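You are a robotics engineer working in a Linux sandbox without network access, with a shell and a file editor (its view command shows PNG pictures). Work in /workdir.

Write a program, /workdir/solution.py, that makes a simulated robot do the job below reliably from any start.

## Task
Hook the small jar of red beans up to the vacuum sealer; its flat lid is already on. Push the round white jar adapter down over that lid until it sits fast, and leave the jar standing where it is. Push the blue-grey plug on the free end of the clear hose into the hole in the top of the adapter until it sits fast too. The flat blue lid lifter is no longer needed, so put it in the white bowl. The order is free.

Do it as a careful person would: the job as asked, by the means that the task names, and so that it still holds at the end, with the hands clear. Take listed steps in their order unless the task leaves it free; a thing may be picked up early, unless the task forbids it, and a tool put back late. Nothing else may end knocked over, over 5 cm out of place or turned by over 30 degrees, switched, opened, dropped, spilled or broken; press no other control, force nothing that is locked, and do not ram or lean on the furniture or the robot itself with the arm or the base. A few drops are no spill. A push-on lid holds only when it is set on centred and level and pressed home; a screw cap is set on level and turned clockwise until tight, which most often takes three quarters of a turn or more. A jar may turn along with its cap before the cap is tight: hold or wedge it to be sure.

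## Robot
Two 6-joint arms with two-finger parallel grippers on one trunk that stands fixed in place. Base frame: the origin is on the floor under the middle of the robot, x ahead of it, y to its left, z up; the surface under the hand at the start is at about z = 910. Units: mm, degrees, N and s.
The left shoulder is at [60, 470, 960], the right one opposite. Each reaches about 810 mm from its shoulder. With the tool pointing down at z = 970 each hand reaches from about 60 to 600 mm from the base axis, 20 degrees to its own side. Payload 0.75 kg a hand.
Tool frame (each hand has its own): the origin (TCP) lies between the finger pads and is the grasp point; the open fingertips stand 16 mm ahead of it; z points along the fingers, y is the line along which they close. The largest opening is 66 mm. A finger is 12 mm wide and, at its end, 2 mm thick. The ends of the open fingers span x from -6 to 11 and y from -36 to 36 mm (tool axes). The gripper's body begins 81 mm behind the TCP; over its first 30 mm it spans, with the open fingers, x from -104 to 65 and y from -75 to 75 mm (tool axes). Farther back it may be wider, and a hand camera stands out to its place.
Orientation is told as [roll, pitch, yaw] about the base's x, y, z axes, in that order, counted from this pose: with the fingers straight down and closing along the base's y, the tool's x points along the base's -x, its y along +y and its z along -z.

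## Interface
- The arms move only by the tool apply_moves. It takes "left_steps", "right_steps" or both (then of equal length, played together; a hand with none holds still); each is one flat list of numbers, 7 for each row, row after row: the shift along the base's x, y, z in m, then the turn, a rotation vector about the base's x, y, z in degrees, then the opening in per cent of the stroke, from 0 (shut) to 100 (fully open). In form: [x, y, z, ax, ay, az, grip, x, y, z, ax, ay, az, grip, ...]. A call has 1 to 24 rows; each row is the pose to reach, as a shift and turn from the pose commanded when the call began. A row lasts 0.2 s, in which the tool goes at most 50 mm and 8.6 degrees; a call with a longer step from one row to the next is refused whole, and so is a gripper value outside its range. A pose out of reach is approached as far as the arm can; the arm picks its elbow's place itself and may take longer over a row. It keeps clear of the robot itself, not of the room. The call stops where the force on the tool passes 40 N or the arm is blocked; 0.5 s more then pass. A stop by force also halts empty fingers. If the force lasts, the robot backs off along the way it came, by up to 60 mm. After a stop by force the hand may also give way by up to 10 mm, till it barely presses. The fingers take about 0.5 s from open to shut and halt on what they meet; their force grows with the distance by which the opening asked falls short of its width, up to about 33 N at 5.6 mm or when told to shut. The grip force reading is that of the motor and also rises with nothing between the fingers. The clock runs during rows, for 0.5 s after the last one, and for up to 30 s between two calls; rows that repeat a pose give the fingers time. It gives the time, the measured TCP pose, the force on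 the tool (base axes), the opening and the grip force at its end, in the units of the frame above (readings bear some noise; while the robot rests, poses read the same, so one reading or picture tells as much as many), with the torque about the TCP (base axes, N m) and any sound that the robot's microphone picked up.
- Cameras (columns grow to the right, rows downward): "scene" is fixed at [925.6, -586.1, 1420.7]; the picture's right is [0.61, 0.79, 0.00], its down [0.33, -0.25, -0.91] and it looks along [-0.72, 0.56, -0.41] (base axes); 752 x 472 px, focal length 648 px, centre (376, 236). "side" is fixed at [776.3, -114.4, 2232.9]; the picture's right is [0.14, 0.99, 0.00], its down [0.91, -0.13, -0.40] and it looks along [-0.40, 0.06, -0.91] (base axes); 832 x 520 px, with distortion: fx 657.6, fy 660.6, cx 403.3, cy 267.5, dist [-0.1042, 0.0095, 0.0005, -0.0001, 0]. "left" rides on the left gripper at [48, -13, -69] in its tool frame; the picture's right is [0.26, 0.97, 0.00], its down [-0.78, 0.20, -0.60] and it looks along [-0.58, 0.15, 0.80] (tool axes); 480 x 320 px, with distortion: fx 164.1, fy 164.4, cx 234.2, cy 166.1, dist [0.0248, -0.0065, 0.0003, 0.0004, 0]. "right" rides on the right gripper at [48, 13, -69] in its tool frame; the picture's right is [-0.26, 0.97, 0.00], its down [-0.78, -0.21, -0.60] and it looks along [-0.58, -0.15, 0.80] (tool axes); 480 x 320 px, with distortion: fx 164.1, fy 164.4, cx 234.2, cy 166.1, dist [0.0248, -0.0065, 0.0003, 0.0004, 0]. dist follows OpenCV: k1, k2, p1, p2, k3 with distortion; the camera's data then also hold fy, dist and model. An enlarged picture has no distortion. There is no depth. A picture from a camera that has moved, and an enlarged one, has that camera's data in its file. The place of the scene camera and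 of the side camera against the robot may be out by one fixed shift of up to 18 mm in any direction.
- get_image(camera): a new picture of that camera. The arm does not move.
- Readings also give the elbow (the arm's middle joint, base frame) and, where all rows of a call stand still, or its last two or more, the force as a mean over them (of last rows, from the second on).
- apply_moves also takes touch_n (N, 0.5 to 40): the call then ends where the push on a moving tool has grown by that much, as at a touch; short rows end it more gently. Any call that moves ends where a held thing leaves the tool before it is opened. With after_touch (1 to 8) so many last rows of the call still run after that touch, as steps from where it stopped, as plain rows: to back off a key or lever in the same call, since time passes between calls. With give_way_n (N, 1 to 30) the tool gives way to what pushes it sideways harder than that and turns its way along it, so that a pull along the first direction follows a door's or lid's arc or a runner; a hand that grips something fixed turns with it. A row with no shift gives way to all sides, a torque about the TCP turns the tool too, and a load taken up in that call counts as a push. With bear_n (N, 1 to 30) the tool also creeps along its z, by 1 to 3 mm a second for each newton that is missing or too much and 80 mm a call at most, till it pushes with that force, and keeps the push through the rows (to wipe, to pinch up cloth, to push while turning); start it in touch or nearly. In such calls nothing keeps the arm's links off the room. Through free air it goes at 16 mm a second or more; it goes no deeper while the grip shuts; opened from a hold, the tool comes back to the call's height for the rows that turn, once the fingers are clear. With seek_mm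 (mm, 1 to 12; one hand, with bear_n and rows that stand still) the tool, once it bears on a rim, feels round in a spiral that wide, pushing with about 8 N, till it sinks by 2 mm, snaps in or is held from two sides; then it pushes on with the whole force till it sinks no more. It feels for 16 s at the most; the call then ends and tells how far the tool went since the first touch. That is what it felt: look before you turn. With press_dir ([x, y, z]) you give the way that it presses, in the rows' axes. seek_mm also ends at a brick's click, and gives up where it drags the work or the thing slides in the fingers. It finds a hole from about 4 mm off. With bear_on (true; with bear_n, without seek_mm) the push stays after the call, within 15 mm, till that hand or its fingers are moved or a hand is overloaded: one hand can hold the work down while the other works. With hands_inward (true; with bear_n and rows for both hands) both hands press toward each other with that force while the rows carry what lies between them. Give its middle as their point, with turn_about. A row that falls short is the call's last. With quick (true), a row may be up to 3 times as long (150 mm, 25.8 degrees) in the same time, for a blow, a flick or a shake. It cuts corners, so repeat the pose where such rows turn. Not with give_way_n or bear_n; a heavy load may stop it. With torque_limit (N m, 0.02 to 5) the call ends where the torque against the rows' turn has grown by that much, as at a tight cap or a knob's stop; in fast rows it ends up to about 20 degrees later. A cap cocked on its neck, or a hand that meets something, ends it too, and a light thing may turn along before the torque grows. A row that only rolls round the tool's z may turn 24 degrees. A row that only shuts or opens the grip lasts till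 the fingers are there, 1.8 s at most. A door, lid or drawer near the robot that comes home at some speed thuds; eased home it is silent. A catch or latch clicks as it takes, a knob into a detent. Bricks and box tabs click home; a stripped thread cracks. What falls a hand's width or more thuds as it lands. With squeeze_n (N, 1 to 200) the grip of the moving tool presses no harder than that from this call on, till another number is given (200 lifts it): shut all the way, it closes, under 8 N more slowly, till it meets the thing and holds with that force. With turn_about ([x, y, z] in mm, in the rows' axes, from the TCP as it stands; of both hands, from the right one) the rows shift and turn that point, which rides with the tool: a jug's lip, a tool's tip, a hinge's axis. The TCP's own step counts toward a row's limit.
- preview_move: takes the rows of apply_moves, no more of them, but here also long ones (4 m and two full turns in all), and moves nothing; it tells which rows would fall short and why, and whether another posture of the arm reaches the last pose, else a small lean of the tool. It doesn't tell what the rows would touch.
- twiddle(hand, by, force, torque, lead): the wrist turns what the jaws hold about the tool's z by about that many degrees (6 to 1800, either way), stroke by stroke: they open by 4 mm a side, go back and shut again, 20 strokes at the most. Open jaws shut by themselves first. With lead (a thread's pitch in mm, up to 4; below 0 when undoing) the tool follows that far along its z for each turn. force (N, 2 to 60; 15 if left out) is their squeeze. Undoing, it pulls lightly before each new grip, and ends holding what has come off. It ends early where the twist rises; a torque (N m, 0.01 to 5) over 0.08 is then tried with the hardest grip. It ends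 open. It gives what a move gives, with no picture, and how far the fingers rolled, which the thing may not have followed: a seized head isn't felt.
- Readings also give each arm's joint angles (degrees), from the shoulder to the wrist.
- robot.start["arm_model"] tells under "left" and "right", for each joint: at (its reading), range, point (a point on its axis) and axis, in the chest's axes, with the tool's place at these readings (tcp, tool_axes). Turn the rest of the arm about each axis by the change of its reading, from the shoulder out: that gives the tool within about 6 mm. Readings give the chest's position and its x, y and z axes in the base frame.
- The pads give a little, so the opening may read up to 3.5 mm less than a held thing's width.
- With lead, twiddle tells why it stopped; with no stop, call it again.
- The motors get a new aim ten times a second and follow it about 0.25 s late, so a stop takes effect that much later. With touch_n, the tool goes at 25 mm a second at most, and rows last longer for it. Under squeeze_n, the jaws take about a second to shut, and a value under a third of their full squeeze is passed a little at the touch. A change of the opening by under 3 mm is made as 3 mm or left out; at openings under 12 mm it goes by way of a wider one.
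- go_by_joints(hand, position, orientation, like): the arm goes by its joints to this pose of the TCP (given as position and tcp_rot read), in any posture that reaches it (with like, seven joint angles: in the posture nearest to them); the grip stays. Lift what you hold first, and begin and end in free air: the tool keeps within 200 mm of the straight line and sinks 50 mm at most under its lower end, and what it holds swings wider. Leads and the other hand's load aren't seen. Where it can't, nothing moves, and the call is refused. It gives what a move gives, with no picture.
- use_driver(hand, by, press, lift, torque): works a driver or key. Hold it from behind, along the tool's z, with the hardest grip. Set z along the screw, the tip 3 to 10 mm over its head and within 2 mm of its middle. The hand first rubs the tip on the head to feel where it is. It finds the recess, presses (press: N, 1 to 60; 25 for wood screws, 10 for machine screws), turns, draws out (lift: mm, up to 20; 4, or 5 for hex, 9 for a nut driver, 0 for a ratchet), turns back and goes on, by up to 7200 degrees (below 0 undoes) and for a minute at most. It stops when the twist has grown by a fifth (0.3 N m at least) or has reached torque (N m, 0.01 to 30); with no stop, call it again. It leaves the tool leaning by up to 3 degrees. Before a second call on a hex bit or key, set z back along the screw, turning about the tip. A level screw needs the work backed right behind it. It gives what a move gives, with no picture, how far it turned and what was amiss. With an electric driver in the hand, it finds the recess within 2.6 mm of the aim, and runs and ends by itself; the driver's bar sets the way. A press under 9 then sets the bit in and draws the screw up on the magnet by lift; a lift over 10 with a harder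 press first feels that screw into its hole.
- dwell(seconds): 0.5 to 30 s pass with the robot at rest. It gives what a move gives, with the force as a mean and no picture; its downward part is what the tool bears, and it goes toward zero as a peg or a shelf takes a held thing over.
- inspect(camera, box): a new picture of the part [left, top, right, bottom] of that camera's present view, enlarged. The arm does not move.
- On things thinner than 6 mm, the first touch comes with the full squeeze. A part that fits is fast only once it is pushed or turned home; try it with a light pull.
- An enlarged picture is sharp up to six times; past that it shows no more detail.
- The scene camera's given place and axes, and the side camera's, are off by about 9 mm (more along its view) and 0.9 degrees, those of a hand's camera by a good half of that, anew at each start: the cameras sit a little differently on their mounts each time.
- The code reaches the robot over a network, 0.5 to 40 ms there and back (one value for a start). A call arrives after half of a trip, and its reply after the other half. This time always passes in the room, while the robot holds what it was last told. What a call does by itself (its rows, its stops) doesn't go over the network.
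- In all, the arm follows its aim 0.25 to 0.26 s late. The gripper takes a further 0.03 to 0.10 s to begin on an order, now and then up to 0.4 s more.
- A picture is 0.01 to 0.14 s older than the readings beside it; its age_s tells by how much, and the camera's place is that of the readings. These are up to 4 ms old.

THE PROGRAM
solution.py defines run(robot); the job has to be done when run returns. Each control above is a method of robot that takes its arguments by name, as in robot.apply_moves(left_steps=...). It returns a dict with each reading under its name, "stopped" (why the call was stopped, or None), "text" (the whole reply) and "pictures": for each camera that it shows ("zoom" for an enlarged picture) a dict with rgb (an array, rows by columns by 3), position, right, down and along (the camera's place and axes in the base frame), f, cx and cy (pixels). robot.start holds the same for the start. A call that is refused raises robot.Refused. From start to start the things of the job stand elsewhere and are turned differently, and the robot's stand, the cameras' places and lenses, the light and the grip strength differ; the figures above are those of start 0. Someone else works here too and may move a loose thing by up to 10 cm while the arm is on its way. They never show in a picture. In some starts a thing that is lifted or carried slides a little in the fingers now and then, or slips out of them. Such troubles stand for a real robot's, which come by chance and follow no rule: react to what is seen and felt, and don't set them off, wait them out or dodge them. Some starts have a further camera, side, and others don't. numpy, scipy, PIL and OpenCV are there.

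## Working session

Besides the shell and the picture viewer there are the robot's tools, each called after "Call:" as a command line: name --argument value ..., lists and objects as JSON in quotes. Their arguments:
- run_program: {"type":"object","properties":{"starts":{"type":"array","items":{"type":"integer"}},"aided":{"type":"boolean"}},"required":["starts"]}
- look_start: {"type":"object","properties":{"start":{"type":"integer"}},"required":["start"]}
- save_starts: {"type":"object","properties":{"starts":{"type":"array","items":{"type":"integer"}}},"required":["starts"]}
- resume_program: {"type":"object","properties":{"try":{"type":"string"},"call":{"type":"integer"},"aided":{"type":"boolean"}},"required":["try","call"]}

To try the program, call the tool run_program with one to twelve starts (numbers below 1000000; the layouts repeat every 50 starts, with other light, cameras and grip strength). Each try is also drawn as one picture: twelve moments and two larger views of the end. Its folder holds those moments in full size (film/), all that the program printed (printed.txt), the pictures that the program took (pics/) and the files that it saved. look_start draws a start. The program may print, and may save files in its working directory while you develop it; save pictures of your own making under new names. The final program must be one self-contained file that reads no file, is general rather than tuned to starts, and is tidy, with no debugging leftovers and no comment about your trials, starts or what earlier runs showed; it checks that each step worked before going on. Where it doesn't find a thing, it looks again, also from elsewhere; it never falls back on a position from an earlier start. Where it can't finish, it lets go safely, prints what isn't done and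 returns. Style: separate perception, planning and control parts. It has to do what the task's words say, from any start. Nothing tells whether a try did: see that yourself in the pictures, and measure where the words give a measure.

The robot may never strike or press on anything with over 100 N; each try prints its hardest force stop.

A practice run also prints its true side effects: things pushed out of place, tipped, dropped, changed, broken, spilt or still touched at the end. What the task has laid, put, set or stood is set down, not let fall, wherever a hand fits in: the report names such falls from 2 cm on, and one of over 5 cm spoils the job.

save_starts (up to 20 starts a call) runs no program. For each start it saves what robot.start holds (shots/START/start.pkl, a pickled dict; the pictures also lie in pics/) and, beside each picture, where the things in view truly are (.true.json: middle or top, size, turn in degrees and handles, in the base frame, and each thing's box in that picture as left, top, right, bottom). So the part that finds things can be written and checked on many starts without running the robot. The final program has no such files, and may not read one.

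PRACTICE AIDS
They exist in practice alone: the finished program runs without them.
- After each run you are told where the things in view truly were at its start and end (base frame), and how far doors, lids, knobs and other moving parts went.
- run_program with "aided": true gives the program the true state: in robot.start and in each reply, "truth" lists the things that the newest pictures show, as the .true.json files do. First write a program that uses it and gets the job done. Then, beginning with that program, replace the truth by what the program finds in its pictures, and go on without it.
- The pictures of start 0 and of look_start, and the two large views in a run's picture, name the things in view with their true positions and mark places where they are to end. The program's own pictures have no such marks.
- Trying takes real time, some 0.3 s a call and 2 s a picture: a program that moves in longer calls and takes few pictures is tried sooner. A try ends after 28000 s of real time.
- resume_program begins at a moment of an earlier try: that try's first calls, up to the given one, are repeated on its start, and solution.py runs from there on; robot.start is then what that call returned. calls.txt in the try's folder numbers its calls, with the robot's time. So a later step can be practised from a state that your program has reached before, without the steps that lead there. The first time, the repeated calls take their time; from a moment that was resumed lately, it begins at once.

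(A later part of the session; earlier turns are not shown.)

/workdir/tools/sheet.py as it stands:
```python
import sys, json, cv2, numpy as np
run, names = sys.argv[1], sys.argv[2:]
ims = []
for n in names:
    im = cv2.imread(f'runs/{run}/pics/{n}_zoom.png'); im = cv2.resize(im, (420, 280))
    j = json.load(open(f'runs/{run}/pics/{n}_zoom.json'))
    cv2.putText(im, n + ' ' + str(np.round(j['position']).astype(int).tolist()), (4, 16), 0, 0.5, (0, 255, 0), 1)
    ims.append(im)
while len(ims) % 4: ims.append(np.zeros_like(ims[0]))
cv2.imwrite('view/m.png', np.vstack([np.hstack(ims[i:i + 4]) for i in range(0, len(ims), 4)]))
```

Call:
run_program --starts '[600,605,611,613,616,624,628,630,635,639,644,649]'

```text
start 600: the program ran to its end; ended at 373 s after 216 calls; force stops 0; side effects: none; picture: runs/048_start600/film.png
truly, at the start (base frame, mm): sealed bean jar middle [339.0, 194.0, 971.0], turned 20.0 degrees; jar sealer adapter middle [466.0, -4.0, 936.0], turned -3.0 degrees; lid lifter middle [291.0, 25.0, 919.0], turned -163.0 degrees; used dish top [373.0, -207.0, 918.0], turned 115.0 degrees; sealed bean jar lid middle [339.0, 194.0, 1032.0], turned -49.0 degrees; used dish middle [373.0, -207.0, 944.0], turned 115.0 degrees; grey hose plug middle [442.0, 339.0, 916.0], turned -78.0 degrees; clear hose middle [609.0, 290.0, 956.0]
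truly, at the end (base frame, mm): sealed bean jar middle [339.0, 193.0, 971.0], turned 21.0 degrees; jar sealer adapter middle [339.0, 193.0, 1044.0], turned -3.0 degrees; lid lifter middle [372.0, -206.0, 956.0], turned -163.0 degrees; used dish top [372.0, -207.0, 918.0], turned 115.0 degrees; grey hose plug middle [340.0, 193.0, 1077.0], turned 75.0 degrees; sealed bean jar lid middle [339.0, 193.0, 1032.0], turned -48.0 degrees; clear hose middle [541.0, 246.0, 1070.0]; spare jar lid middle [545.0, -385.0, 912.0], turned -50.0 degrees; used dish middle [372.0, -207.0, 944.0], turned 115.0 degrees; empty pint jar middle [590.0, -600.0, 971.0], turned -80.0 degrees; bent used jar lid middle [525.0, -678.0, 914.0], turned 110.0 degrees; screw band middle [686.0, 472.0, 919.0], turned -90.0 degrees
truly, parts that move: kitchen scale tare button slides from 0 (shut) to 2 (open) mm: -0 at the start, -0 to -0 on the way, -0 at the end; top right unit drawer slides from 0 (shut) to 475 (open) mm: 0 at the start, 0 to 0 on the way, 0 at the end; sealer lock lever turns from 0 (shut) to 75 (open) degrees: 0 at the start, 0 to 0 on the way, -0 at the end; sealer lid turns from 0 (shut) to 100 (open) degrees: -0 at the start, -0 to -0 on the way, -0 at the end; seal button slides from 0 (shut) to 2 (open) mm: -0 at the start, -0 to -0 on the way, -0 at the end; vacuum button slides from 0 (shut) to 2 (open) mm: -0 at the start, -0 to -0 on the way, -0 at the end; dial turns from 0 (shut) to 355 (open) degrees: 0 at the start, 0 to 0 on the way, 0 at the end; second right unit drawer slides from 0 (shut) to 475 (open) mm: 0 at the start, 0 to 0 on the way, 0 at the end

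start 605: the program ran to its end; ended at 337 s after 201 calls; force stops 0; side effects: none; picture: runs/048_start605/film.png
truly, at the start (base frame, mm): sealed bean jar middle [375.0, 210.0, 971.0], turned -28.0 degrees; jar sealer adapter middle [370.0, 73.0, 936.0], turned -85.0 degrees; lid lifter middle [264.0, -21.0, 919.0], turned 94.0 degrees; used dish top [483.0, -141.0, 918.0], turned 147.0 degrees; sealed bean jar lid middle [375.0, 210.0, 1032.0], turned -97.0 degrees; grey hose plug middle [442.0, 339.0, 916.0], turned -78.0 degrees; spare jar lid middle [545.0, -385.0, 912.0], turned -50.0 degrees; clear hose middle [609.0, 290.0, 956.0]; empty pint jar middle [590.0, -600.0, 971.0], turned -80.0 degrees; bent used jar lid middle [525.0, -678.0, 914.0], turned 110.0 degrees; top right unit drawer middle [457.0, -455.0, 781.0], slid to 0.0 (shut 0.0, open 475.0); used dish middle [483.0, -141.0, 944.0], turned 147.0 degrees
truly, at the end (base frame, mm): sealed bean jar middle [375.0, 210.0, 971.0], turned -28.0 degrees; jar sealer adapter middle [375.0, 210.0, 1044.0], turned -85.0 degrees; lid lifter middle [485.0, -138.0, 956.0], turned 63.0 degrees; used dish top [484.0, -137.0, 918.0], turned 145.0 degrees; grey hose plug middle [375.0, 211.0, 1077.0], turned 74.0 degrees; sealed bean jar lid middle [375.0, 210.0, 1032.0], turned -96.0 degrees; clear hose middle [562.0, 255.0, 1068.0]; spare jar lid middle [545.0, -385.0, 912.0], turned -50.0 degrees; empty pint jar middle [590.0, -600.0, 971.0], turned -80.0 degrees; bent used jar lid middle [525.0, -678.0, 914.0], turned 110.0 degrees; used dish middle [484.0, -137.0, 944.0], turned 145.0 degrees; screw band middle [685.0, 472.0, 919.0], turned -90.0 degrees
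truly, parts that move: top right unit drawer slides from 0 (shut) to 475 (open) mm: 0 at the start, 0 to 0 on the way, 0 at the end; sealer lock lever turns from 0 (shut) to 75 (open) degrees: 0 at the start, 0 to 0 on the way, -0 at the end; stop button slides from 0 (shut) to 2 (open) mm: -0 at the start, -0 to -0 on the way, -0 at the end; seal button slides from 0 (shut) to 2 (open) mm: -0 at the start, -0 to -0 on the way, -0 at the end; sealer lid turns from 0 (shut) to 100 (open) degrees: -0 at the start, -0 to -0 on the way, -0 at the end; vacuum button slides from 0 (shut) to 2 (open) mm: -0 at the start, -0 to -0 on the way, -0 at the end

start 611: the program ran to its end; ended at 338 s after 213 calls; force stops 0; side effects: none; picture: runs/048_start611/film.png
truly, at the start (base frame, mm): sealed bean jar middle [388.0, 136.0, 971.0], turned -20.0 degrees; jar sealer adapter middle [518.0, 84.0, 936.0], turned -166.0 degrees; lid lifter middle [363.0, 17.0, 919.0], turned 13.0 degrees; used dish top [407.0, -258.0, 918.0], turned -28.0 degrees; sealed bean jar lid middle [388.0, 136.0, 1032.0], turned -90.0 degrees; used dish middle [407.0, -258.0, 944.0], turned -28.0 degrees; grey hose plug middle [492.0, 289.0, 916.0], turned -78.0 degrees; spare jar lid middle [595.0, -435.0, 912.0], turned -50.0 degrees; top right unit drawer middle [507.0, -505.0, 781.0], slid to 0.0 (shut 0.0, open 475.0); empty pint jar middle [640.0, -650.0, 971.0], turned -80.0 degrees
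truly, at the end (base frame, mm): sealed bean jar middle [388.0, 135.0, 971.0], turned -20.0 degrees; jar sealer adapter middle [388.0, 135.0, 1044.0], turned -153.0 degrees; lid lifter middle [406.0, -259.0, 957.0], turned 13.0 degrees; used dish top [406.0, -258.0, 918.0], turned -27.0 degrees; used dish middle [406.0, -258.0, 944.0], turned -27.0 degrees; grey hose plug middle [388.0, 136.0, 1077.0], turned 84.0 degrees; sealed bean jar lid middle [388.0, 135.0, 1032.0], turned -88.0 degrees; spare jar lid middle [595.0, -435.0, 912.0], turned -50.0 degrees; clear hose middle [590.0, 194.0, 1070.0]; empty pint jar middle [640.0, -650.0, 971.0], turned -80.0 degrees; top right unit drawer middle [507.0, -505.0, 781.0], slid to 0.0 (shut 0.0, open 475.0); kitchen scale tare button middle [514.0, 775.0, 929.0], slid to -0.0 (shut 0.0, open 2.0); bent used jar lid middle [575.0, -728.0, 914.0], turned 110.0 degrees
truly, parts that move: top right unit drawer slides from 0 (shut) to 475 (open) mm: 0 at the start, 0 to 0 on the way, 0 at the end; sealer lid turns from 0 (shut) to 100 (open) degrees: -0 at the start, -0 to -0 on the way, -0 at the end; stop button slides from 0 (shut) to 2 (open) mm: -0 at the start, -0 to -0 on the way, -0 at the end; right middle cupboard door turns from 0 (shut) to 108 (open) degrees: 0 at the start, 0 to 0 on the way, 0 at the end; second right unit drawer slides from 0 (shut) to 475 (open) mm: 0 at the start, 0 to 0 on the way, 0 at the end; kitchen scale tare button slides from 0 (shut) to 2 (open) mm: -0 at the start, -0 to -0 on the way, -0 at the end

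start 613: the program ran to its end; ended at 561 s after 318 calls; force stops 0; side effects: lid lifter was dropped, not set down; lid lifter was let fall 6 cm into its place; picture: runs/048_start613/film.png
truly, at the start (base frame, mm): sealed bean jar middle [547.0, 276.0, 971.0], turned -105.0 degrees; jar sealer adapter middle [501.0, 148.0, 936.0], turned -84.0 degrees; lid lifter middle [303.0, 120.0, 919.0], turned -78.0 degrees; used dish top [511.0, -150.0, 918.0], turned -111.0 degrees; sealed bean jar lid middle [547.0, 275.0, 1032.0], turned -175.0 degrees; grey hose plug middle [492.0, 389.0, 916.0], turned -78.0 degrees; empty pint jar middle [640.0, -550.0, 971.0], turned -80.0 degrees; bent used jar lid middle [575.0, -628.0, 914.0], turned 110.0 degrees; spare jar lid middle [595.0, -335.0, 912.0], turned -50.0 degrees; clear hose middle [664.0, 349.0, 957.0]; top right unit drawer middle [507.0, -405.0, 781.0], slid to 0.0 (shut 0.0, open 475.0); used dish middle [511.0, -150.0, 944.0], turned -111.0 degrees
truly, at the end (base frame, mm): sealed bean jar middle [547.0, 276.0, 971.0], turned -105.0 degrees; jar sealer adapter middle [547.0, 276.0, 1044.0], turned -82.0 degrees; lid lifter middle [512.0, -152.0, 956.0], turned -149.0 degrees; used dish top [511.0, -150.0, 918.0], turned -111.0 degrees; grey hose plug middle [547.0, 277.0, 1077.0], turned 101.0 degrees; sealed bean jar lid middle [547.0, 276.0, 1032.0], turned -173.0 degrees; empty pint jar middle [640.0, -550.0, 971.0], turned -80.0 degrees; bent used jar lid middle [575.0, -628.0, 914.0], turned 110.0 degrees; spare jar lid middle [595.0, -335.0, 912.0], turned -50.0 degrees; clear hose middle [684.0, 312.0, 1046.0]; used dish middle [511.0, -150.0, 944.0], turned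 -111.0 degrees; top right unit drawer middle [507.0, -405.0, 781.0], slid to 0.0 (shut 0.0, open 475.0)
truly, parts that move: top right unit drawer slides from 0 (shut) to 475 (open) mm: 0 at the start, 0 to 0 on the way, 0 at the end; sealer lock lever turns from 0 (shut) to 75 (open) degrees: 0 at the start, 0 to 0 on the way, -0 at the end; sealer lid turns from 0 (shut) to 100 (open) degrees: -0 at the start, -0 to -0 on the way, -0 at the end; vacuum button slides from 0 (shut) to 2 (open) mm: -0 at the start, -0 to -0 on the way, -0 at the end; right middle cupboard door turns from 0 (shut) to 108 (open) degrees: 0 at the start, 0 to 0 on the way, 0 at the end; stop button slides from 0 (shut) to 2 (open) mm: -0 at the start, -0 to -0 on the way, -0 at the end; seal button slides from 0 (shut) to 2 (open) mm: -0 at the start, -0 to -0 on the way, -0 at the end; kitchen scale tare button slides from 0 (shut) to 2 (open) mm: -0 at the start, -0 to -0 on the way, -0 at the end
Trouble: the right arm was stopped in row 2 (right hand): the held thing left the tool; the commanded pose is now the measured one

start 616: the program ran to its end; ended at 762 s after 523 calls; force stops 0; side effects: none; picture: runs/048_start616/film.png
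truly, at the start (base frame, mm): sealed bean jar middle [381.0, 70.0, 971.0], turned -86.0 degrees; jar sealer adapter middle [437.0, -52.0, 936.0], turned 157.0 degrees; lid lifter middle [258.0, -12.0, 919.0], turned 92.0 degrees; used dish top [313.0, -282.0, 918.0], turned 159.0 degrees; sealed bean jar lid middle [381.0, 70.0, 1032.0], turned -156.0 degrees; used dish middle [313.0, -282.0, 944.0], turned 159.0 degrees; grey hose plug middle [442.0, 239.0, 916.0], turned -78.0 degrees; clear hose middle [609.0, 190.0, 956.0]
truly, at the end (base frame, mm): sealed bean jar middle [382.0, 67.0, 971.0], turned -86.0 degrees; jar sealer adapter middle [382.0, 67.0, 1044.0], turned 143.0 degrees; lid lifter middle [312.0, -283.0, 956.0], turned 92.0 degrees; used dish top [313.0, -282.0, 918.0], turned 159.0 degrees; used dish middle [313.0, -282.0, 944.0], turned 159.0 degrees; spare jar lid middle [545.0, -485.0, 912.0], turned -50.0 degrees; kitchen scale tare button middle [464.0, 725.0, 929.0], slid to -0.0 (shut 0.0, open 2.0); empty pint jar middle [590.0, -700.0, 971.0], turned -80.0 degrees; grey hose plug middle [382.0, 68.0, 1077.0], turned 76.0 degrees; clear hose middle [565.0, 136.0, 1067.0]; dehydrator timer dial middle [661.0, 675.0, 1020.0], turned to 0.0 degrees (shut 0.0, open 270.0); sealed bean jar lid middle [382.0, 67.0, 1032.0], turned -154.0 degrees
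truly, parts that move: kitchen scale tare button slides from 0 (shut) to 2 (open) mm: -0 at the start, -0 to -0 on the way, -0 at the end; dehydrator timer dial turns from 0 (shut) to 270 (open) degrees: 0 at the start, 0 to 0 on the way, 0 at the end; top right unit drawer slides from 0 (shut) to 475 (open) mm: 0 at the start, 0 to 0 on the way, 0 at the end; sealer lock lever turns from 0 (shut) to 75 (open) degrees: 0 at the start, 0 to 0 on the way, -0 at the end; sealer lid turns from 0 (shut) to 100 (open) degrees: -0 at the start, -0 to -0 on the way, -0 at the end; stop button slides from 0 (shut) to 2 (open) mm: -0 at the start, -0 to -0 on the way, -0 at the end; seal button slides from 0 (shut) to 2 (open) mm: -0 at the start, -0 to -0 on the way, -0 at the end; vacuum button slides from 0 (shut) to 2 (open) mm: -0 at the start, -0 to -0 on the way, -0 at the end
Trouble: the left arm fell short of its aim
Trouble: the left arm fell short of its aim
Trouble: the left arm fell short of its aim

start 624: the program ran to its end; ended at 365 s after 214 calls; force stops 0; side effects: none; picture: runs/048_start624/film.png
truly, at the start (base frame, mm): sealed bean jar middle [333.0, 158.0, 971.0], turned -120.0 degrees; jar sealer adapter middle [399.0, -85.0, 936.0], turned -139.0 degrees; lid lifter middle [319.0, 52.0, 919.0], turned 18.0 degrees; used dish top [327.0, -271.0, 918.0], turned -16.0 degrees; sealed bean jar lid middle [333.0, 158.0, 1032.0], turned 170.0 degrees; used dish middle [327.0, -271.0, 944.0], turned -16.0 degrees; grey hose plug middle [442.0, 289.0, 916.0], turned -78.0 degrees; clear hose middle [609.0, 240.0, 956.0]
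truly, at the end (base frame, mm): sealed bean jar middle [333.0, 157.0, 971.0], turned -120.0 degrees; jar sealer adapter middle [333.0, 157.0, 1044.0], turned -138.0 degrees; lid lifter middle [326.0, -272.0, 957.0], turned 18.0 degrees; used dish top [327.0, -271.0, 918.0], turned -15.0 degrees; used dish middle [327.0, -271.0, 944.0], turned -15.0 degrees; grey hose plug middle [333.0, 158.0, 1077.0], turned 72.0 degrees; spare jar lid middle [545.0, -435.0, 912.0], turned -50.0 degrees; sealed bean jar lid middle [333.0, 157.0, 1032.0], turned 172.0 degrees; clear hose middle [538.0, 203.0, 1070.0]; empty pint jar middle [590.0, -650.0, 971.0], turned -80.0 degrees; kitchen scale tare button middle [464.0, 775.0, 929.0], slid to -0.0 (shut 0.0, open 2.0)
truly, parts that move: kitchen scale tare button slides from 0 (shut) to 2 (open) mm: -0 at the start, -0 to -0 on the way, -0 at the end; top right unit drawer slides from 0 (shut) to 475 (open) mm: 0 at the start, 0 to 0 on the way, 0 at the end; sealer lock lever turns from 0 (shut) to 75 (open) degrees: 0 at the start, 0 to 0 on the way, 0 at the end; sealer lid turns from 0 (shut) to 100 (open) degrees: -0 at the start, -0 to -0 on the way, -0 at the end; dehydrator timer dial turns from 0 (shut) to 270 (open) degrees: 0 at the start, 0 to 0 on the way, 0 at the end; right middle cupboard door turns from 0 (shut) to 108 (open) degrees: 0 at the start, 0 to 0 on the way, 0 at the end; second right unit drawer slides from 0 (shut) to 475 (open) mm: 0 at the start, 0 to 0 on the way, 0 at the end; seal button slides from 0 (shut) to 2 (open) mm: -0 at the start, -0 to -0 on the way, -0 at the end

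start 628: the program ran to its end; ended at 559 s after 292 calls; force stops 0; side effects: none; picture: runs/048_start628/film.png
truly, at the start (base frame, mm): sealed bean jar middle [378.0, 246.0, 971.0], turned -7.0 degrees; jar sealer adapter middle [497.0, 51.0, 936.0], turned -95.0 degrees; lid lifter middle [388.0, 25.0, 919.0], turned 104.0 degrees; used dish top [470.0, -221.0, 918.0], turned 27.0 degrees; sealed bean jar lid middle [378.0, 246.0, 1032.0], turned -77.0 degrees; grey hose plug middle [442.0, 339.0, 916.0], turned -78.0 degrees; spare jar lid middle [545.0, -385.0, 912.0], turned -50.0 degrees; clear hose middle [609.0, 290.0, 956.0]; used dish middle [470.0, -221.0, 944.0], turned 27.0 degrees; empty pint jar middle [590.0, -600.0, 971.0], turned -80.0 degrees; bent used jar lid middle [525.0, -678.0, 914.0], turned 110.0 degrees
truly, at the end (base frame, mm): sealed bean jar middle [378.0, 246.0, 971.0], turned -7.0 degrees; jar sealer adapter middle [378.0, 246.0, 1044.0], turned -98.0 degrees; lid lifter middle [471.0, -222.0, 959.0], turned 94.0 degrees; used dish top [470.0, -221.0, 918.0], turned 27.0 degrees; grey hose plug middle [378.0, 246.0, 1077.0], turned 74.0 degrees; sealed bean jar lid middle [378.0, 246.0, 1032.0], turned -75.0 degrees; clear hose middle [565.0, 270.0, 1066.0]; spare jar lid middle [545.0, -385.0, 912.0], turned -50.0 degrees; empty pint jar middle [590.0, -600.0, 971.0], turned -80.0 degrees; used dish middle [470.0, -221.0, 944.0], turned 27.0 degrees; bent used jar lid middle [525.0, -678.0, 914.0], turned 110.0 degrees; screw band middle [685.0, 472.0, 919.0], turned -90.0 degrees
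truly, parts that move: sealer lock lever turns from 0 (shut) to 75 (open) degrees: 0 at the start, 0 to 0 on the way, -0 at the end; sealer lid turns from 0 (shut) to 100 (open) degrees: -0 at the start, -0 to -0 on the way, -0 at the end; vacuum button slides from 0 (shut) to 2 (open) mm: -0 at the start, -0 to -0 on the way, -0 at the end; seal button slides from 0 (shut) to 2 (open) mm: -0 at the start, -0 to -0 on the way, -0 at the end; kitchen scale tare button slides from 0 (shut) to 2 (open) mm: -0 at the start, -0 to -0 on the way, -0 at the end; dial turns from 0 (shut) to 355 (open) degrees: 0 at the start, 0 to 0 on the way, 0 at the end
Trouble: the right arm was stopped in row 7 (right hand): the held thing left the tool; the commanded pose is now the measured one

start 630: the program ran to its end; ended at 452 s after 313 calls; force stops 0; side effects: none; picture: runs/048_start630/film.png
truly, at the start (base frame, mm): sealed bean jar middle [320.0, 273.0, 971.0], turned 101.0 degrees; jar sealer adapter middle [500.0, 6.0, 936.0], turned -104.0 degrees; lid lifter middle [277.0, 30.0, 919.0], turned -42.0 degrees; used dish top [385.0, -198.0, 918.0], turned 52.0 degrees; sealed bean jar lid middle [320.0, 273.0, 1032.0], turned 32.0 degrees; grey hose plug middle [442.0, 389.0, 916.0], turned -78.0 degrees; empty pint jar middle [590.0, -550.0, 971.0], turned -80.0 degrees; used dish middle [385.0, -198.0, 944.0], turned 52.0 degrees; bent used jar lid middle [525.0, -628.0, 914.0], turned 110.0 degrees; spare jar lid middle [545.0, -335.0, 912.0], turned -50.0 degrees; clear hose middle [609.0, 340.0, 956.0]; top right unit drawer middle [457.0, -405.0, 781.0], slid to 0.0 (shut 0.0, open 475.0); vacuum sealer plug middle [680.0,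 -688.0, 1052.0], turned 180.0 degrees
truly, at the end (base frame, mm): sealed bean jar middle [322.0, 272.0, 971.0], turned 102.0 degrees; jar sealer adapter middle [322.0, 272.0, 1044.0], turned -119.0 degrees; lid lifter middle [385.0, -198.0, 957.0], turned -71.0 degrees; used dish top [386.0, -199.0, 918.0], turned 52.0 degrees; grey hose plug middle [323.0, 274.0, 1077.0], turned 72.0 degrees; sealed bean jar lid middle [322.0, 272.0, 1032.0], turned 34.0 degrees; clear hose middle [533.0, 312.0, 1069.0]; empty pint jar middle [590.0, -550.0, 971.0], turned -80.0 degrees; bent used jar lid middle [525.0, -628.0, 914.0], turned 110.0 degrees; used dish middle [386.0, -199.0, 944.0], turned 52.0 degrees; spare jar lid middle [545.0, -335.0, 912.0], turned -50.0 degrees; vacuum sealer plug middle [680.0, -688.0, 1052.0], turned 180.0 degrees; screw band middle [685.0, 522.0, 919.0], turned -90.0 degrees
truly, parts that move: top right unit drawer slides from 0 (shut) to 475 (open) mm: 0 at the start, 0 to 0 on the way, 0 at the end; dial turns from 0 (shut) to 355 (open) degrees: 0 at the start, 0 to 0 on the way, 0 at the end; sealer lid turns from 0 (shut) to 100 (open) degrees: -0 at the start, -0 to -0 on the way, -0 at the end; sealer lock lever turns from 0 (shut) to 75 (open) degrees: 0 at the start, 0 to 0 on the way, -0 at the end; vacuum button slides from 0 (shut) to 2 (open) mm: -0 at the start, -0 to -0 on the way, -0 at the end; seal button slides from 0 (shut) to 2 (open) mm: -0 at the start, -0 to -0 on the way, -0 at the end; stop button slides from 0 (shut) to 2 (open) mm: -0 at the start, -0 to -0 on the way, -0 at the end; right middle cupboard door turns from 0 (shut) to 108 (open) degrees: 0 at the start, 0 to 0 on the way, 0 at the end

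start 635: the program ran to its end; ended at 329 s after 212 calls; force stops 0; side effects: none; picture: runs/048_start635/film.png
truly, at the start (base frame, mm): sealed bean jar middle [481.0, 130.0, 971.0], turned 7.0 degrees; jar sealer adapter middle [497.0, -7.0, 936.0], turned 176.0 degrees; lid lifter middle [260.0, 47.0, 919.0], turned 95.0 degrees; used dish top [466.0, -233.0, 918.0], turned 23.0 degrees; sealed bean jar lid middle [481.0, 130.0, 1032.0], turned -62.0 degrees; grey hose plug middle [442.0, 289.0, 916.0], turned -78.0 degrees; spare jar lid middle [545.0, -435.0, 912.0], turned -50.0 degrees; used dish middle [466.0, -233.0, 944.0], turned 23.0 degrees; clear hose middle [609.0, 240.0, 956.0]; empty pint jar middle [590.0, -650.0, 971.0], turned -80.0 degrees; top right unit drawer middle [457.0, -505.0, 781.0], slid to 0.0 (shut 0.0, open 475.0)
truly, at the end (base frame, mm): sealed bean jar middle [482.0, 130.0, 971.0], turned 7.0 degrees; jar sealer adapter middle [482.0, 130.0, 1044.0], turned 171.0 degrees; lid lifter middle [465.0, -235.0, 956.0], turned 95.0 degrees; used dish top [466.0, -233.0, 918.0], turned 23.0 degrees; spare jar lid middle [545.0, -435.0, 912.0], turned -50.0 degrees; used dish middle [466.0, -233.0, 944.0], turned 23.0 degrees; empty pint jar middle [590.0, -650.0, 971.0], turned -80.0 degrees; grey hose plug middle [482.0, 130.0, 1077.0], turned 83.0 degrees; sealed bean jar lid middle [482.0, 130.0, 1032.0], turned -61.0 degrees; kitchen scale tare button middle [464.0, 775.0, 929.0], slid to -0.0 (shut 0.0, open 2.0); clear hose middle [623.0, 187.0, 1056.0]
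truly, parts that move: top right unit drawer slides from 0 (shut) to 475 (open) mm: 0 at the start, 0 to 0 on the way, 0 at the end; kitchen scale tare button slides from 0 (shut) to 2 (open) mm: -0 at the start, -0 to -0 on the way, -0 at the end; sealer lock lever turns from 0 (shut) to 75 (open) degrees: 0 at the start, 0 to 0 on the way, -0 at the end; stop button slides from 0 (shut) to 2 (open) mm: -0 at the start, -0 to -0 on the way, -0 at the end; sealer lid turns from 0 (shut) to 100 (open) degrees: -0 at the start, -0 to -0 on the way, -0 at the end; vacuum button slides from 0 (shut) to 2 (open) mm: -0 at the start, -0 to -0 on the way, -0 at the end; seal button slides from 0 (shut) to 2 (open) mm: -0 at the start, -0 to -0 on the way, -0 at the end

start 639: the program ran to its end; ended at 1242 s after 648 calls; force stops 0; side effects: none; picture: runs/048_start639/film.png
truly, at the start (base frame, mm): sealed bean jar middle [372.0, 193.0, 971.0], turned 33.0 degrees; jar sealer adapter middle [440.0, -12.0, 936.0], turned 171.0 degrees; lid lifter middle [333.0, 48.0, 919.0], turned 112.0 degrees; used dish top [380.0, -243.0, 918.0], turned -105.0 degrees; sealed bean jar lid middle [372.0, 193.0, 1032.0], turned -37.0 degrees; used dish middle [380.0, -243.0, 944.0], turned -105.0 degrees; grey hose plug middle [442.0, 339.0, 916.0], turned -78.0 degrees; spare jar lid middle [545.0, -385.0, 912.0], turned -50.0 degrees; empty pint jar middle [590.0, -600.0, 971.0], turned -80.0 degrees; bent used jar lid middle [525.0, -678.0, 914.0], turned 110.0 degrees; clear hose middle [609.0, 290.0, 956.0]; top right unit drawer middle [457.0, -455.0, 781.0], slid to 0.0 (shut 0.0, open 475.0)
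truly, at the end (base frame, mm): sealed bean jar middle [373.0, 193.0, 971.0], turned 33.0 degrees; jar sealer adapter middle [373.0, 193.0, 1044.0], turned 171.0 degrees; lid lifter middle [400.0, -13.0, 919.0], turned 111.0 degrees; used dish top [380.0, -243.0, 918.0], turned -105.0 degrees; grey hose plug middle [373.0, 193.0, 1077.0], turned 80.0 degrees; sealed bean jar lid middle [373.0, 193.0, 1032.0], turned -36.0 degrees; used dish middle [380.0, -243.0, 944.0], turned -105.0 degrees; clear hose middle [560.0, 248.0, 1068.0]; spare jar lid middle [545.0, -385.0, 912.0], turned -50.0 degrees; empty pint jar middle [590.0, -600.0, 971.0], turned -80.0 degrees; bent used jar lid middle [525.0, -678.0, 914.0], turned 110.0 degrees; screw band middle [685.0, 472.0, 919.0], turned -90.0 degrees
truly, parts that move: top right unit drawer slides from 0 (shut) to 475 (open) mm: 0 at the start, 0 to 0 on the way, 0 at the end; sealer lid turns from 0 (shut) to 100 (open) degrees: -0 at the start, -0 to -0 on the way, -0 at the end; sealer lock lever turns from 0 (shut) to 75 (open) degrees: 0 at the start, 0 to 0 on the way, -0 at the end; vacuum button slides from 0 (shut) to 2 (open) mm: -0 at the start, -0 to -0 on the way, -0 at the end; seal button slides from 0 (shut) to 2 (open) mm: -0 at the start, -0 to -0 on the way, -0 at the end; stop button slides from 0 (shut) to 2 (open) mm: -0 at the start, -0 to -0 on the way, -0 at the end; dial turns from 0 (shut) to 355 (open) degrees: 0 at the start, 0 to 0 on the way, 0 at the end; right middle cupboard door turns from 0 (shut) to 108 (open) degrees: 0 at the start, 0 to 0 on the way, 0 at the end
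Trouble: the bowl was not seen under the lid lifter
Trouble: the bowl was not seen under the lid lifter
Trouble: the bowl was not seen under the lid lifter
Trouble: the bowl was not seen under the lid lifter
Trouble: the bowl was not seen under the lid lifter
Trouble: the bowl was not seen under the lid lifter
Trouble: the bowl was not seen under the lid lifter
Trouble: the bowl was not seen under the lid lifter
Not done: the lid lifter is not in its place

start 644: the program ran to its end; ended at 365 s after 222 calls; force stops 0; side effects: none; picture: runs/048_start644/film.png
truly, at the start (base frame, mm): sealed bean jar middle [421.0, 181.0, 971.0], turned -14.0 degrees; jar sealer adapter middle [497.0, -53.0, 936.0], turned 73.0 degrees; lid lifter middle [343.0, 38.0, 919.0], turned -89.0 degrees; used dish top [306.0, -211.0, 918.0], turned 132.0 degrees; sealed bean jar lid middle [421.0, 181.0, 1032.0], turned -83.0 degrees; grey hose plug middle [442.0, 289.0, 916.0], turned -78.0 degrees; used dish middle [306.0, -211.0, 944.0], turned 132.0 degrees; spare jar lid middle [545.0, -435.0, 912.0], turned -50.0 degrees; clear hose middle [609.0, 240.0, 956.0]; empty pint jar middle [590.0, -650.0, 971.0], turned -80.0 degrees; top right unit drawer middle [457.0, -505.0, 781.0], slid to 0.0 (shut 0.0, open 475.0); bent used jar lid middle [525.0, -728.0, 914.0], turned 110.0 degrees
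truly, at the end (base frame, mm): sealed bean jar middle [421.0, 181.0, 971.0], turned -14.0 degrees; jar sealer adapter middle [421.0, 181.0, 1044.0], turned 56.0 degrees; lid lifter middle [305.0, -211.0, 956.0], turned -89.0 degrees; used dish top [306.0, -211.0, 918.0], turned 132.0 degrees; grey hose plug middle [421.0, 181.0, 1077.0], turned 71.0 degrees; spare jar lid middle [545.0, -435.0, 912.0], turned -50.0 degrees; sealed bean jar lid middle [421.0, 181.0, 1032.0], turned -82.0 degrees; used dish middle [306.0, -211.0, 944.0], turned 132.0 degrees; empty pint jar middle [590.0, -650.0, 971.0], turned -80.0 degrees; clear hose middle [588.0, 209.0, 1062.0]; top right unit drawer middle [457.0, -505.0, 781.0], slid to 0.0 (shut 0.0, open 475.0); bent used jar lid middle [525.0, -728.0, 914.0], turned 110.0 degrees; kitchen scale tare button middle [464.0, 775.0, 929.0], slid to -0.0 (shut 0.0, open 2.0)
truly, parts that move: top right unit drawer slides from 0 (shut) to 475 (open) mm: 0 at the start, 0 to 0 on the way, 0 at the end; kitchen scale tare button slides from 0 (shut) to 2 (open) mm: -0 at the start, -0 to -0 on the way, -0 at the end; dehydrator timer dial turns from 0 (shut) to 270 (open) degrees: 0 at the start, 0 to 0 on the way, 0 at the end; sealer lock lever turns from 0 (shut) to 75 (open) degrees: 0 at the start, 0 to 0 on the way, -0 at the end; sealer lid turns from 0 (shut) to 100 (open) degrees: -0 at the start, -0 to -0 on the way, -0 at the end; stop button slides from 0 (shut) to 2 (open) mm: -0 at the start, -0 to -0 on the way, -0 at the end; seal button slides from 0 (shut) to 2 (open) mm: -0 at the start, -0 to -0 on the way, -0 at the end; vacuum button slides from 0 (shut) to 2 (open) mm: -0 at the start, -0 to -0 on the way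, -0 at the end

start 649: the program ran to its end; ended at 376 s after 257 calls; force stops 0; side effects: none; picture: runs/048_start649/film.png
truly, at the start (base frame, mm): sealed bean jar middle [463.0, 67.0, 971.0], turned 13.0 degrees; jar sealer adapter middle [499.0, -60.0, 936.0], turned 141.0 degrees; lid lifter middle [287.0, 14.0, 919.0], turned -127.0 degrees; used dish top [441.0, -279.0, 918.0], turned 128.0 degrees; sealed bean jar lid middle [463.0, 67.0, 1032.0], turned -57.0 degrees; used dish middle [441.0, -279.0, 944.0], turned 128.0 degrees; grey hose plug middle [442.0, 239.0, 916.0], turned -78.0 degrees; clear hose middle [609.0, 190.0, 956.0]
truly, at the end (base frame, mm): sealed bean jar middle [459.0, 63.0, 971.0], turned 12.0 degrees; jar sealer adapter middle [459.0, 63.0, 1044.0], turned 133.0 degrees; lid lifter middle [440.0, -278.0, 956.0], turned -127.0 degrees; used dish top [440.0, -279.0, 918.0], turned 128.0 degrees; used dish middle [440.0, -279.0, 944.0], turned 128.0 degrees; spare jar lid middle [545.0, -485.0, 912.0], turned -50.0 degrees; kitchen scale tare button middle [464.0, 725.0, 929.0], slid to -0.0 (shut 0.0, open 2.0); empty pint jar middle [590.0, -700.0, 971.0], turned -80.0 degrees; dehydrator timer dial middle [661.0, 675.0, 1020.0], turned to 0.0 degrees (shut 0.0, open 270.0); grey hose plug middle [459.0, 64.0, 1077.0], turned 84.0 degrees
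truly, parts that move: kitchen scale tare button slides from 0 (shut) to 2 (open) mm: -0 at the start, -0 to -0 on the way, -0 at the end; dehydrator timer dial turns from 0 (shut) to 270 (open) degrees: 0 at the start, 0 to 0 on the way, 0 at the end; top right unit drawer slides from 0 (shut) to 475 (open) mm: 0 at the start, 0 to 0 on the way, 0 at the end; sealer lock lever turns from 0 (shut) to 75 (open) degrees: 0 at the start, 0 to 0 on the way, -0 at the end; sealer lid turns from 0 (shut) to 100 (open) degrees: -0 at the start, -0 to -0 on the way, -0 at the end; stop button slides from 0 (shut) to 2 (open) mm: -0 at the start, -0 to -0 on the way, -0 at the end; seal button slides from 0 (shut) to 2 (open) mm: -0 at the start, -0 to -0 on the way, -0 at the end; vacuum button slides from 0 (shut) to 2 (open) mm: -0 at the start, -0 to -0 on the way, -0 at the end
```

```bash
cd /workdir && sed -n 1,400p runs/048_start639/calls.txt | awk '{printf "%s:%s%s ", $1, int($2), substr($4,1,1)}' | cut -c1-1300; echo; python - <<'EOF'
import glob, json, numpy as np
for f in sorted(glob.glob('runs/048_start639/pics/*_zoom.json'))[:60]:
    j=json.load(open(f)); print(f.split('/')[-1][:3], np.round(j['position']).astype(int).tolist(), np.round(j['along'],2).tolist(), end=' | ')
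EOF
```

```text
1:0i 2:0i 3:5a 4:5i 5:6i 6:6i 7:7i 8:7i 9:8i 10:8i 11:8i 12:18i 13:18i 14:26a 15:26i 16:27i 17:31a 18:37a 19:38a 20:38i 21:42a 22:42i 23:45a 24:45i 25:52a 26:52i 27:60a 28:60i 29:62a 30:62i 31:63a 32:63i 33:65a 34:66a 35:67a 36:69a 37:72a 38:72i 39:78a 40:81a 41:81i 42:83i 43:86a 44:86i 45:87i 46:89a 47:89i 48:90i 49:91a 50:91i 51:92i 52:94a 53:94i 54:94i 55:96a 56:97a 57:98a 58:99a 59:100a 60:101a 61:102a 62:102i 63:102i 64:104a 65:106a 66:108a 67:110a 68:111a 69:111i 70:113a 71:114a 72:114i 73:115a 74:116a 75:117a 76:118a 77:120a 78:123a 79:126a 80:128a 81:130a 82:135a 83:137a 84:142a 85:142a 86:143i 87:146a 88:147a 89:147i 90:148a 91:154a 92:157a 93:157i 94:158i 95:158i 96:158i 97:159i 98:159i 99:167i 100:167i 101:176a 102:177a 103:177i 104:178i 105:182a 106:185a 107:187a 108:187i 109:192a 110:197a 111:199a 112:199i 113:202i 114:210a 115:211a 116:214a 117:214i 118:219a 119:221a 120:226a 121:230a 122:230a 123:231a 124:231i 125:234a 126:235a 127:235i 128:237a 129:237i 130:238a 131:239a 132:240a 133:242a 134:243a 135:245a 136:249a 137:250a 138:250i 139:252a 140:253a 141:257a 142:257i 143:259a 144:260a 145:261a 146:262a 147:263a 148:266a 149:271a 150:274a 151:274i 152:275i 153:275i 154:276i 155:276i 156:276i 157:284i 158:284i 159:293a 160:294a 161:294i 162:295i 163:299a 164:302a 1

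001 [255, 172, 1235] [0.57, 0.16, -0.8] | 002 [254, -457, 1229] [0.57, -0.16, -0.81] | 005 [1102, -6, 1451] [-0.91, -0.02, -0.42] | 006 [1102, -6, 1451] [-0.91, -0.02, -0.42] | 007 [1102, -6, 1451] [-0.91, -0.02, -0.42] | 008 [1102, -6, 1451] [-0.91, -0.02, -0.42] | 009 [1102, -6, 1451] [-0.91, -0.02, -0.42] | 010 [1102, -6, 1451] [-0.91, -0.02, -0.42] | 011 [1102, -6, 1451] [-0.91, -0.02, -0.42] | 012 [1102, -6, 1451] [-0.91, -0.02, -0.42] | 013 [1102, -6, 1451] [-0.91, -0.02, -0.42] | 015 [1102, -6, 1451] [-0.91, -0.02, -0.42] | 018 [268, -294, 1151] [0.77, 0.4, -0.5] | 019 [268, -294, 1151] [0.77, 0.4, -0.5] | 025 [352, 102, 1133] [0.66, -0.56, -0.49] | 028 [294, 261, 1199] [0.74, -0.39, -0.55] | 030 [246, 173, 1133] [0.6, -0.58, -0.55] | 033 [374, 367, 1157] [0.67, -0.01, -0.74] | 036 [403, 117, 1087] [0.36, -0.81, -0.46] | 038 [404, 86, 1039] [0.37, -0.82, -0.44] | 040 [409, 70, 1010] [0.37, -0.81, -0.45] | 048 [352, 268, 1200] [0.37, -0.82, -0.44] | 052 [271, 17, 1141] [0.56, 0.82, -0.09] | 053 [1102, -6, 1451] [-0.91, -0.02, -0.42] | 056 [271, 17, 1139] [0.56, 0.82, -0.1] | 057 [1102, -6, 1451] [-0.91, -0.02, -0.42] | 060 [271, 17, 1138] [0.56, 0.82, -0.1] | 061 [1102, -6, 1451] [-0.91, -0.02, -0.42] | 063 [271, 17, 1138] [0.56, 0.82, -0.1] | 064 [1102, -6, 1451] [-0.91, -0.02, -0.42] | 066 [271, 17, 1137] [0.56, 0.82, -0.1] | 067 [1102, -6, 1451] [-0.91, -0.02, -0.42] | 077 [271, 18, 1136] [0.56, 0.82, -0.1] | 078 [1102, -6, 1451] [-0.91, -0.02, -0.42] | 085 [325, 219, 1185] [0.6, -0.29, -0.74] | 089 [329, 225, 1156] [0.61, -0.29, -0.74] | 107 [375, -58, 1048] [-0.21, 0.9, -0.38] | 110 [352, -37, 1003] [-0.16, 0.91, -0.38] | 115 [1102, -6, 1451] [-0.91, -0.02, -0.42] | 116 [1102, -6, 1451] [-0.91, -0.02, -0.42] | 117 [1102, -6, 1451] [-0.91, -0.02, -0.42] | 118 [1102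, -6, 1451] [-0.91, -0.02, -0.42] | 119 [1102, -6, 1451] [-0.91, -0.02, -0.42] | 120 [1102, -6, 1451] [-0.91, -0.02, -0.42] | 121 [1102, -6, 1451] [-0.91, -0.02, -0.42] | 123 [1102, -6, 1451] [-0.91, -0.02, -0.42] | 127 [268, -294, 1154] [0.75, 0.42, -0.52] | 128 [268, -294, 1154] [0.75, 0.42, -0.52] | 133 [301, 254, 1206] [0.74, -0.38, -0.55] | 138 [312, -46, 1124] [0.56, 0.64, -0.52] | 139 [312, -46, 1123] [0.56, 0.64, -0.52] | 144 [378, 367, 1158] [0.68, -0.01, -0.74] | 152 [425, -82, 1055] [-0.19, 0.9, -0.38] | 156 [413, -51, 1000] [-0.18, 0.91, -0.38] | 158 [406, -35, 980] [-0.18, 0.91, -0.38] | 168 [371, -310, 1073] [0.07, 0.93, -0.36] | 172 [409, -65, 1002] [-0.17, 0.91, -0.38] | 182 [1102, -6, 1451] [-0.91, -0.02, -0.42] | 183 [1102, -6, 1451] [-0.91, -0.02, -0.42] | 184 [1102, -6, 1451] [-0.91, -0.02, -0.42] | 
```

```bash
cd /workdir && ls runs/048_start639/pics/*.png | sed -n 55,130p | xargs -n1 basename | tr '\n' ' '; python tools/sheet.py 048_start639 018 019 138 152 156 158 168 172
```

```text
139_zoom.png 144_zoom.png 152_zoom.png 156_zoom.png 158_zoom.png 168_zoom.png 172_zoom.png 182_zoom.png 183_zoom.png 184_zoom.png 185_zoom.png 186_zoom.png 187_zoom.png 188_zoom.png 190_zoom.png 193_zoom.png 194_zoom.png 198_zoom.png 201_zoom.png 202_zoom.png 206_zoom.png 208_zoom.png 215_zoom.png 218_zoom.png 221_zoom.png 232_zoom.png 236_zoom.png 246_zoom.png 247_zoom.png 248_zoom.png 249_zoom.png 250_zoom.png 251_zoom.png 252_zoom.png 254_zoom.png 257_zoom.png 258_zoom.png 261_zoom.png 265_zoom.png 266_zoom.png 269_zoom.png 271_zoom.png 279_zoom.png 281_zoom.png 284_zoom.png 294_zoom.png 298_zoom.png 308_zoom.png 309_zoom.png 310_zoom.png 311_zoom.png 312_zoom.png 313_zoom.png 314_zoom.png 315_zoom.png 318_zoom.png 319_zoom.png 323_zoom.png 326_zoom.png 327_zoom.png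 330_zoom.png 333_zoom.png 340_zoom.png 343_zoom.png 346_zoom.png 357_zoom.png 361_zoom.png 369_zoom.png 370_zoom.png 371_zoom.png 372_zoom.png 373_zoom.png 374_zoom.png 375_zoom.png 377_zoom.png 380_zoom.png 
```

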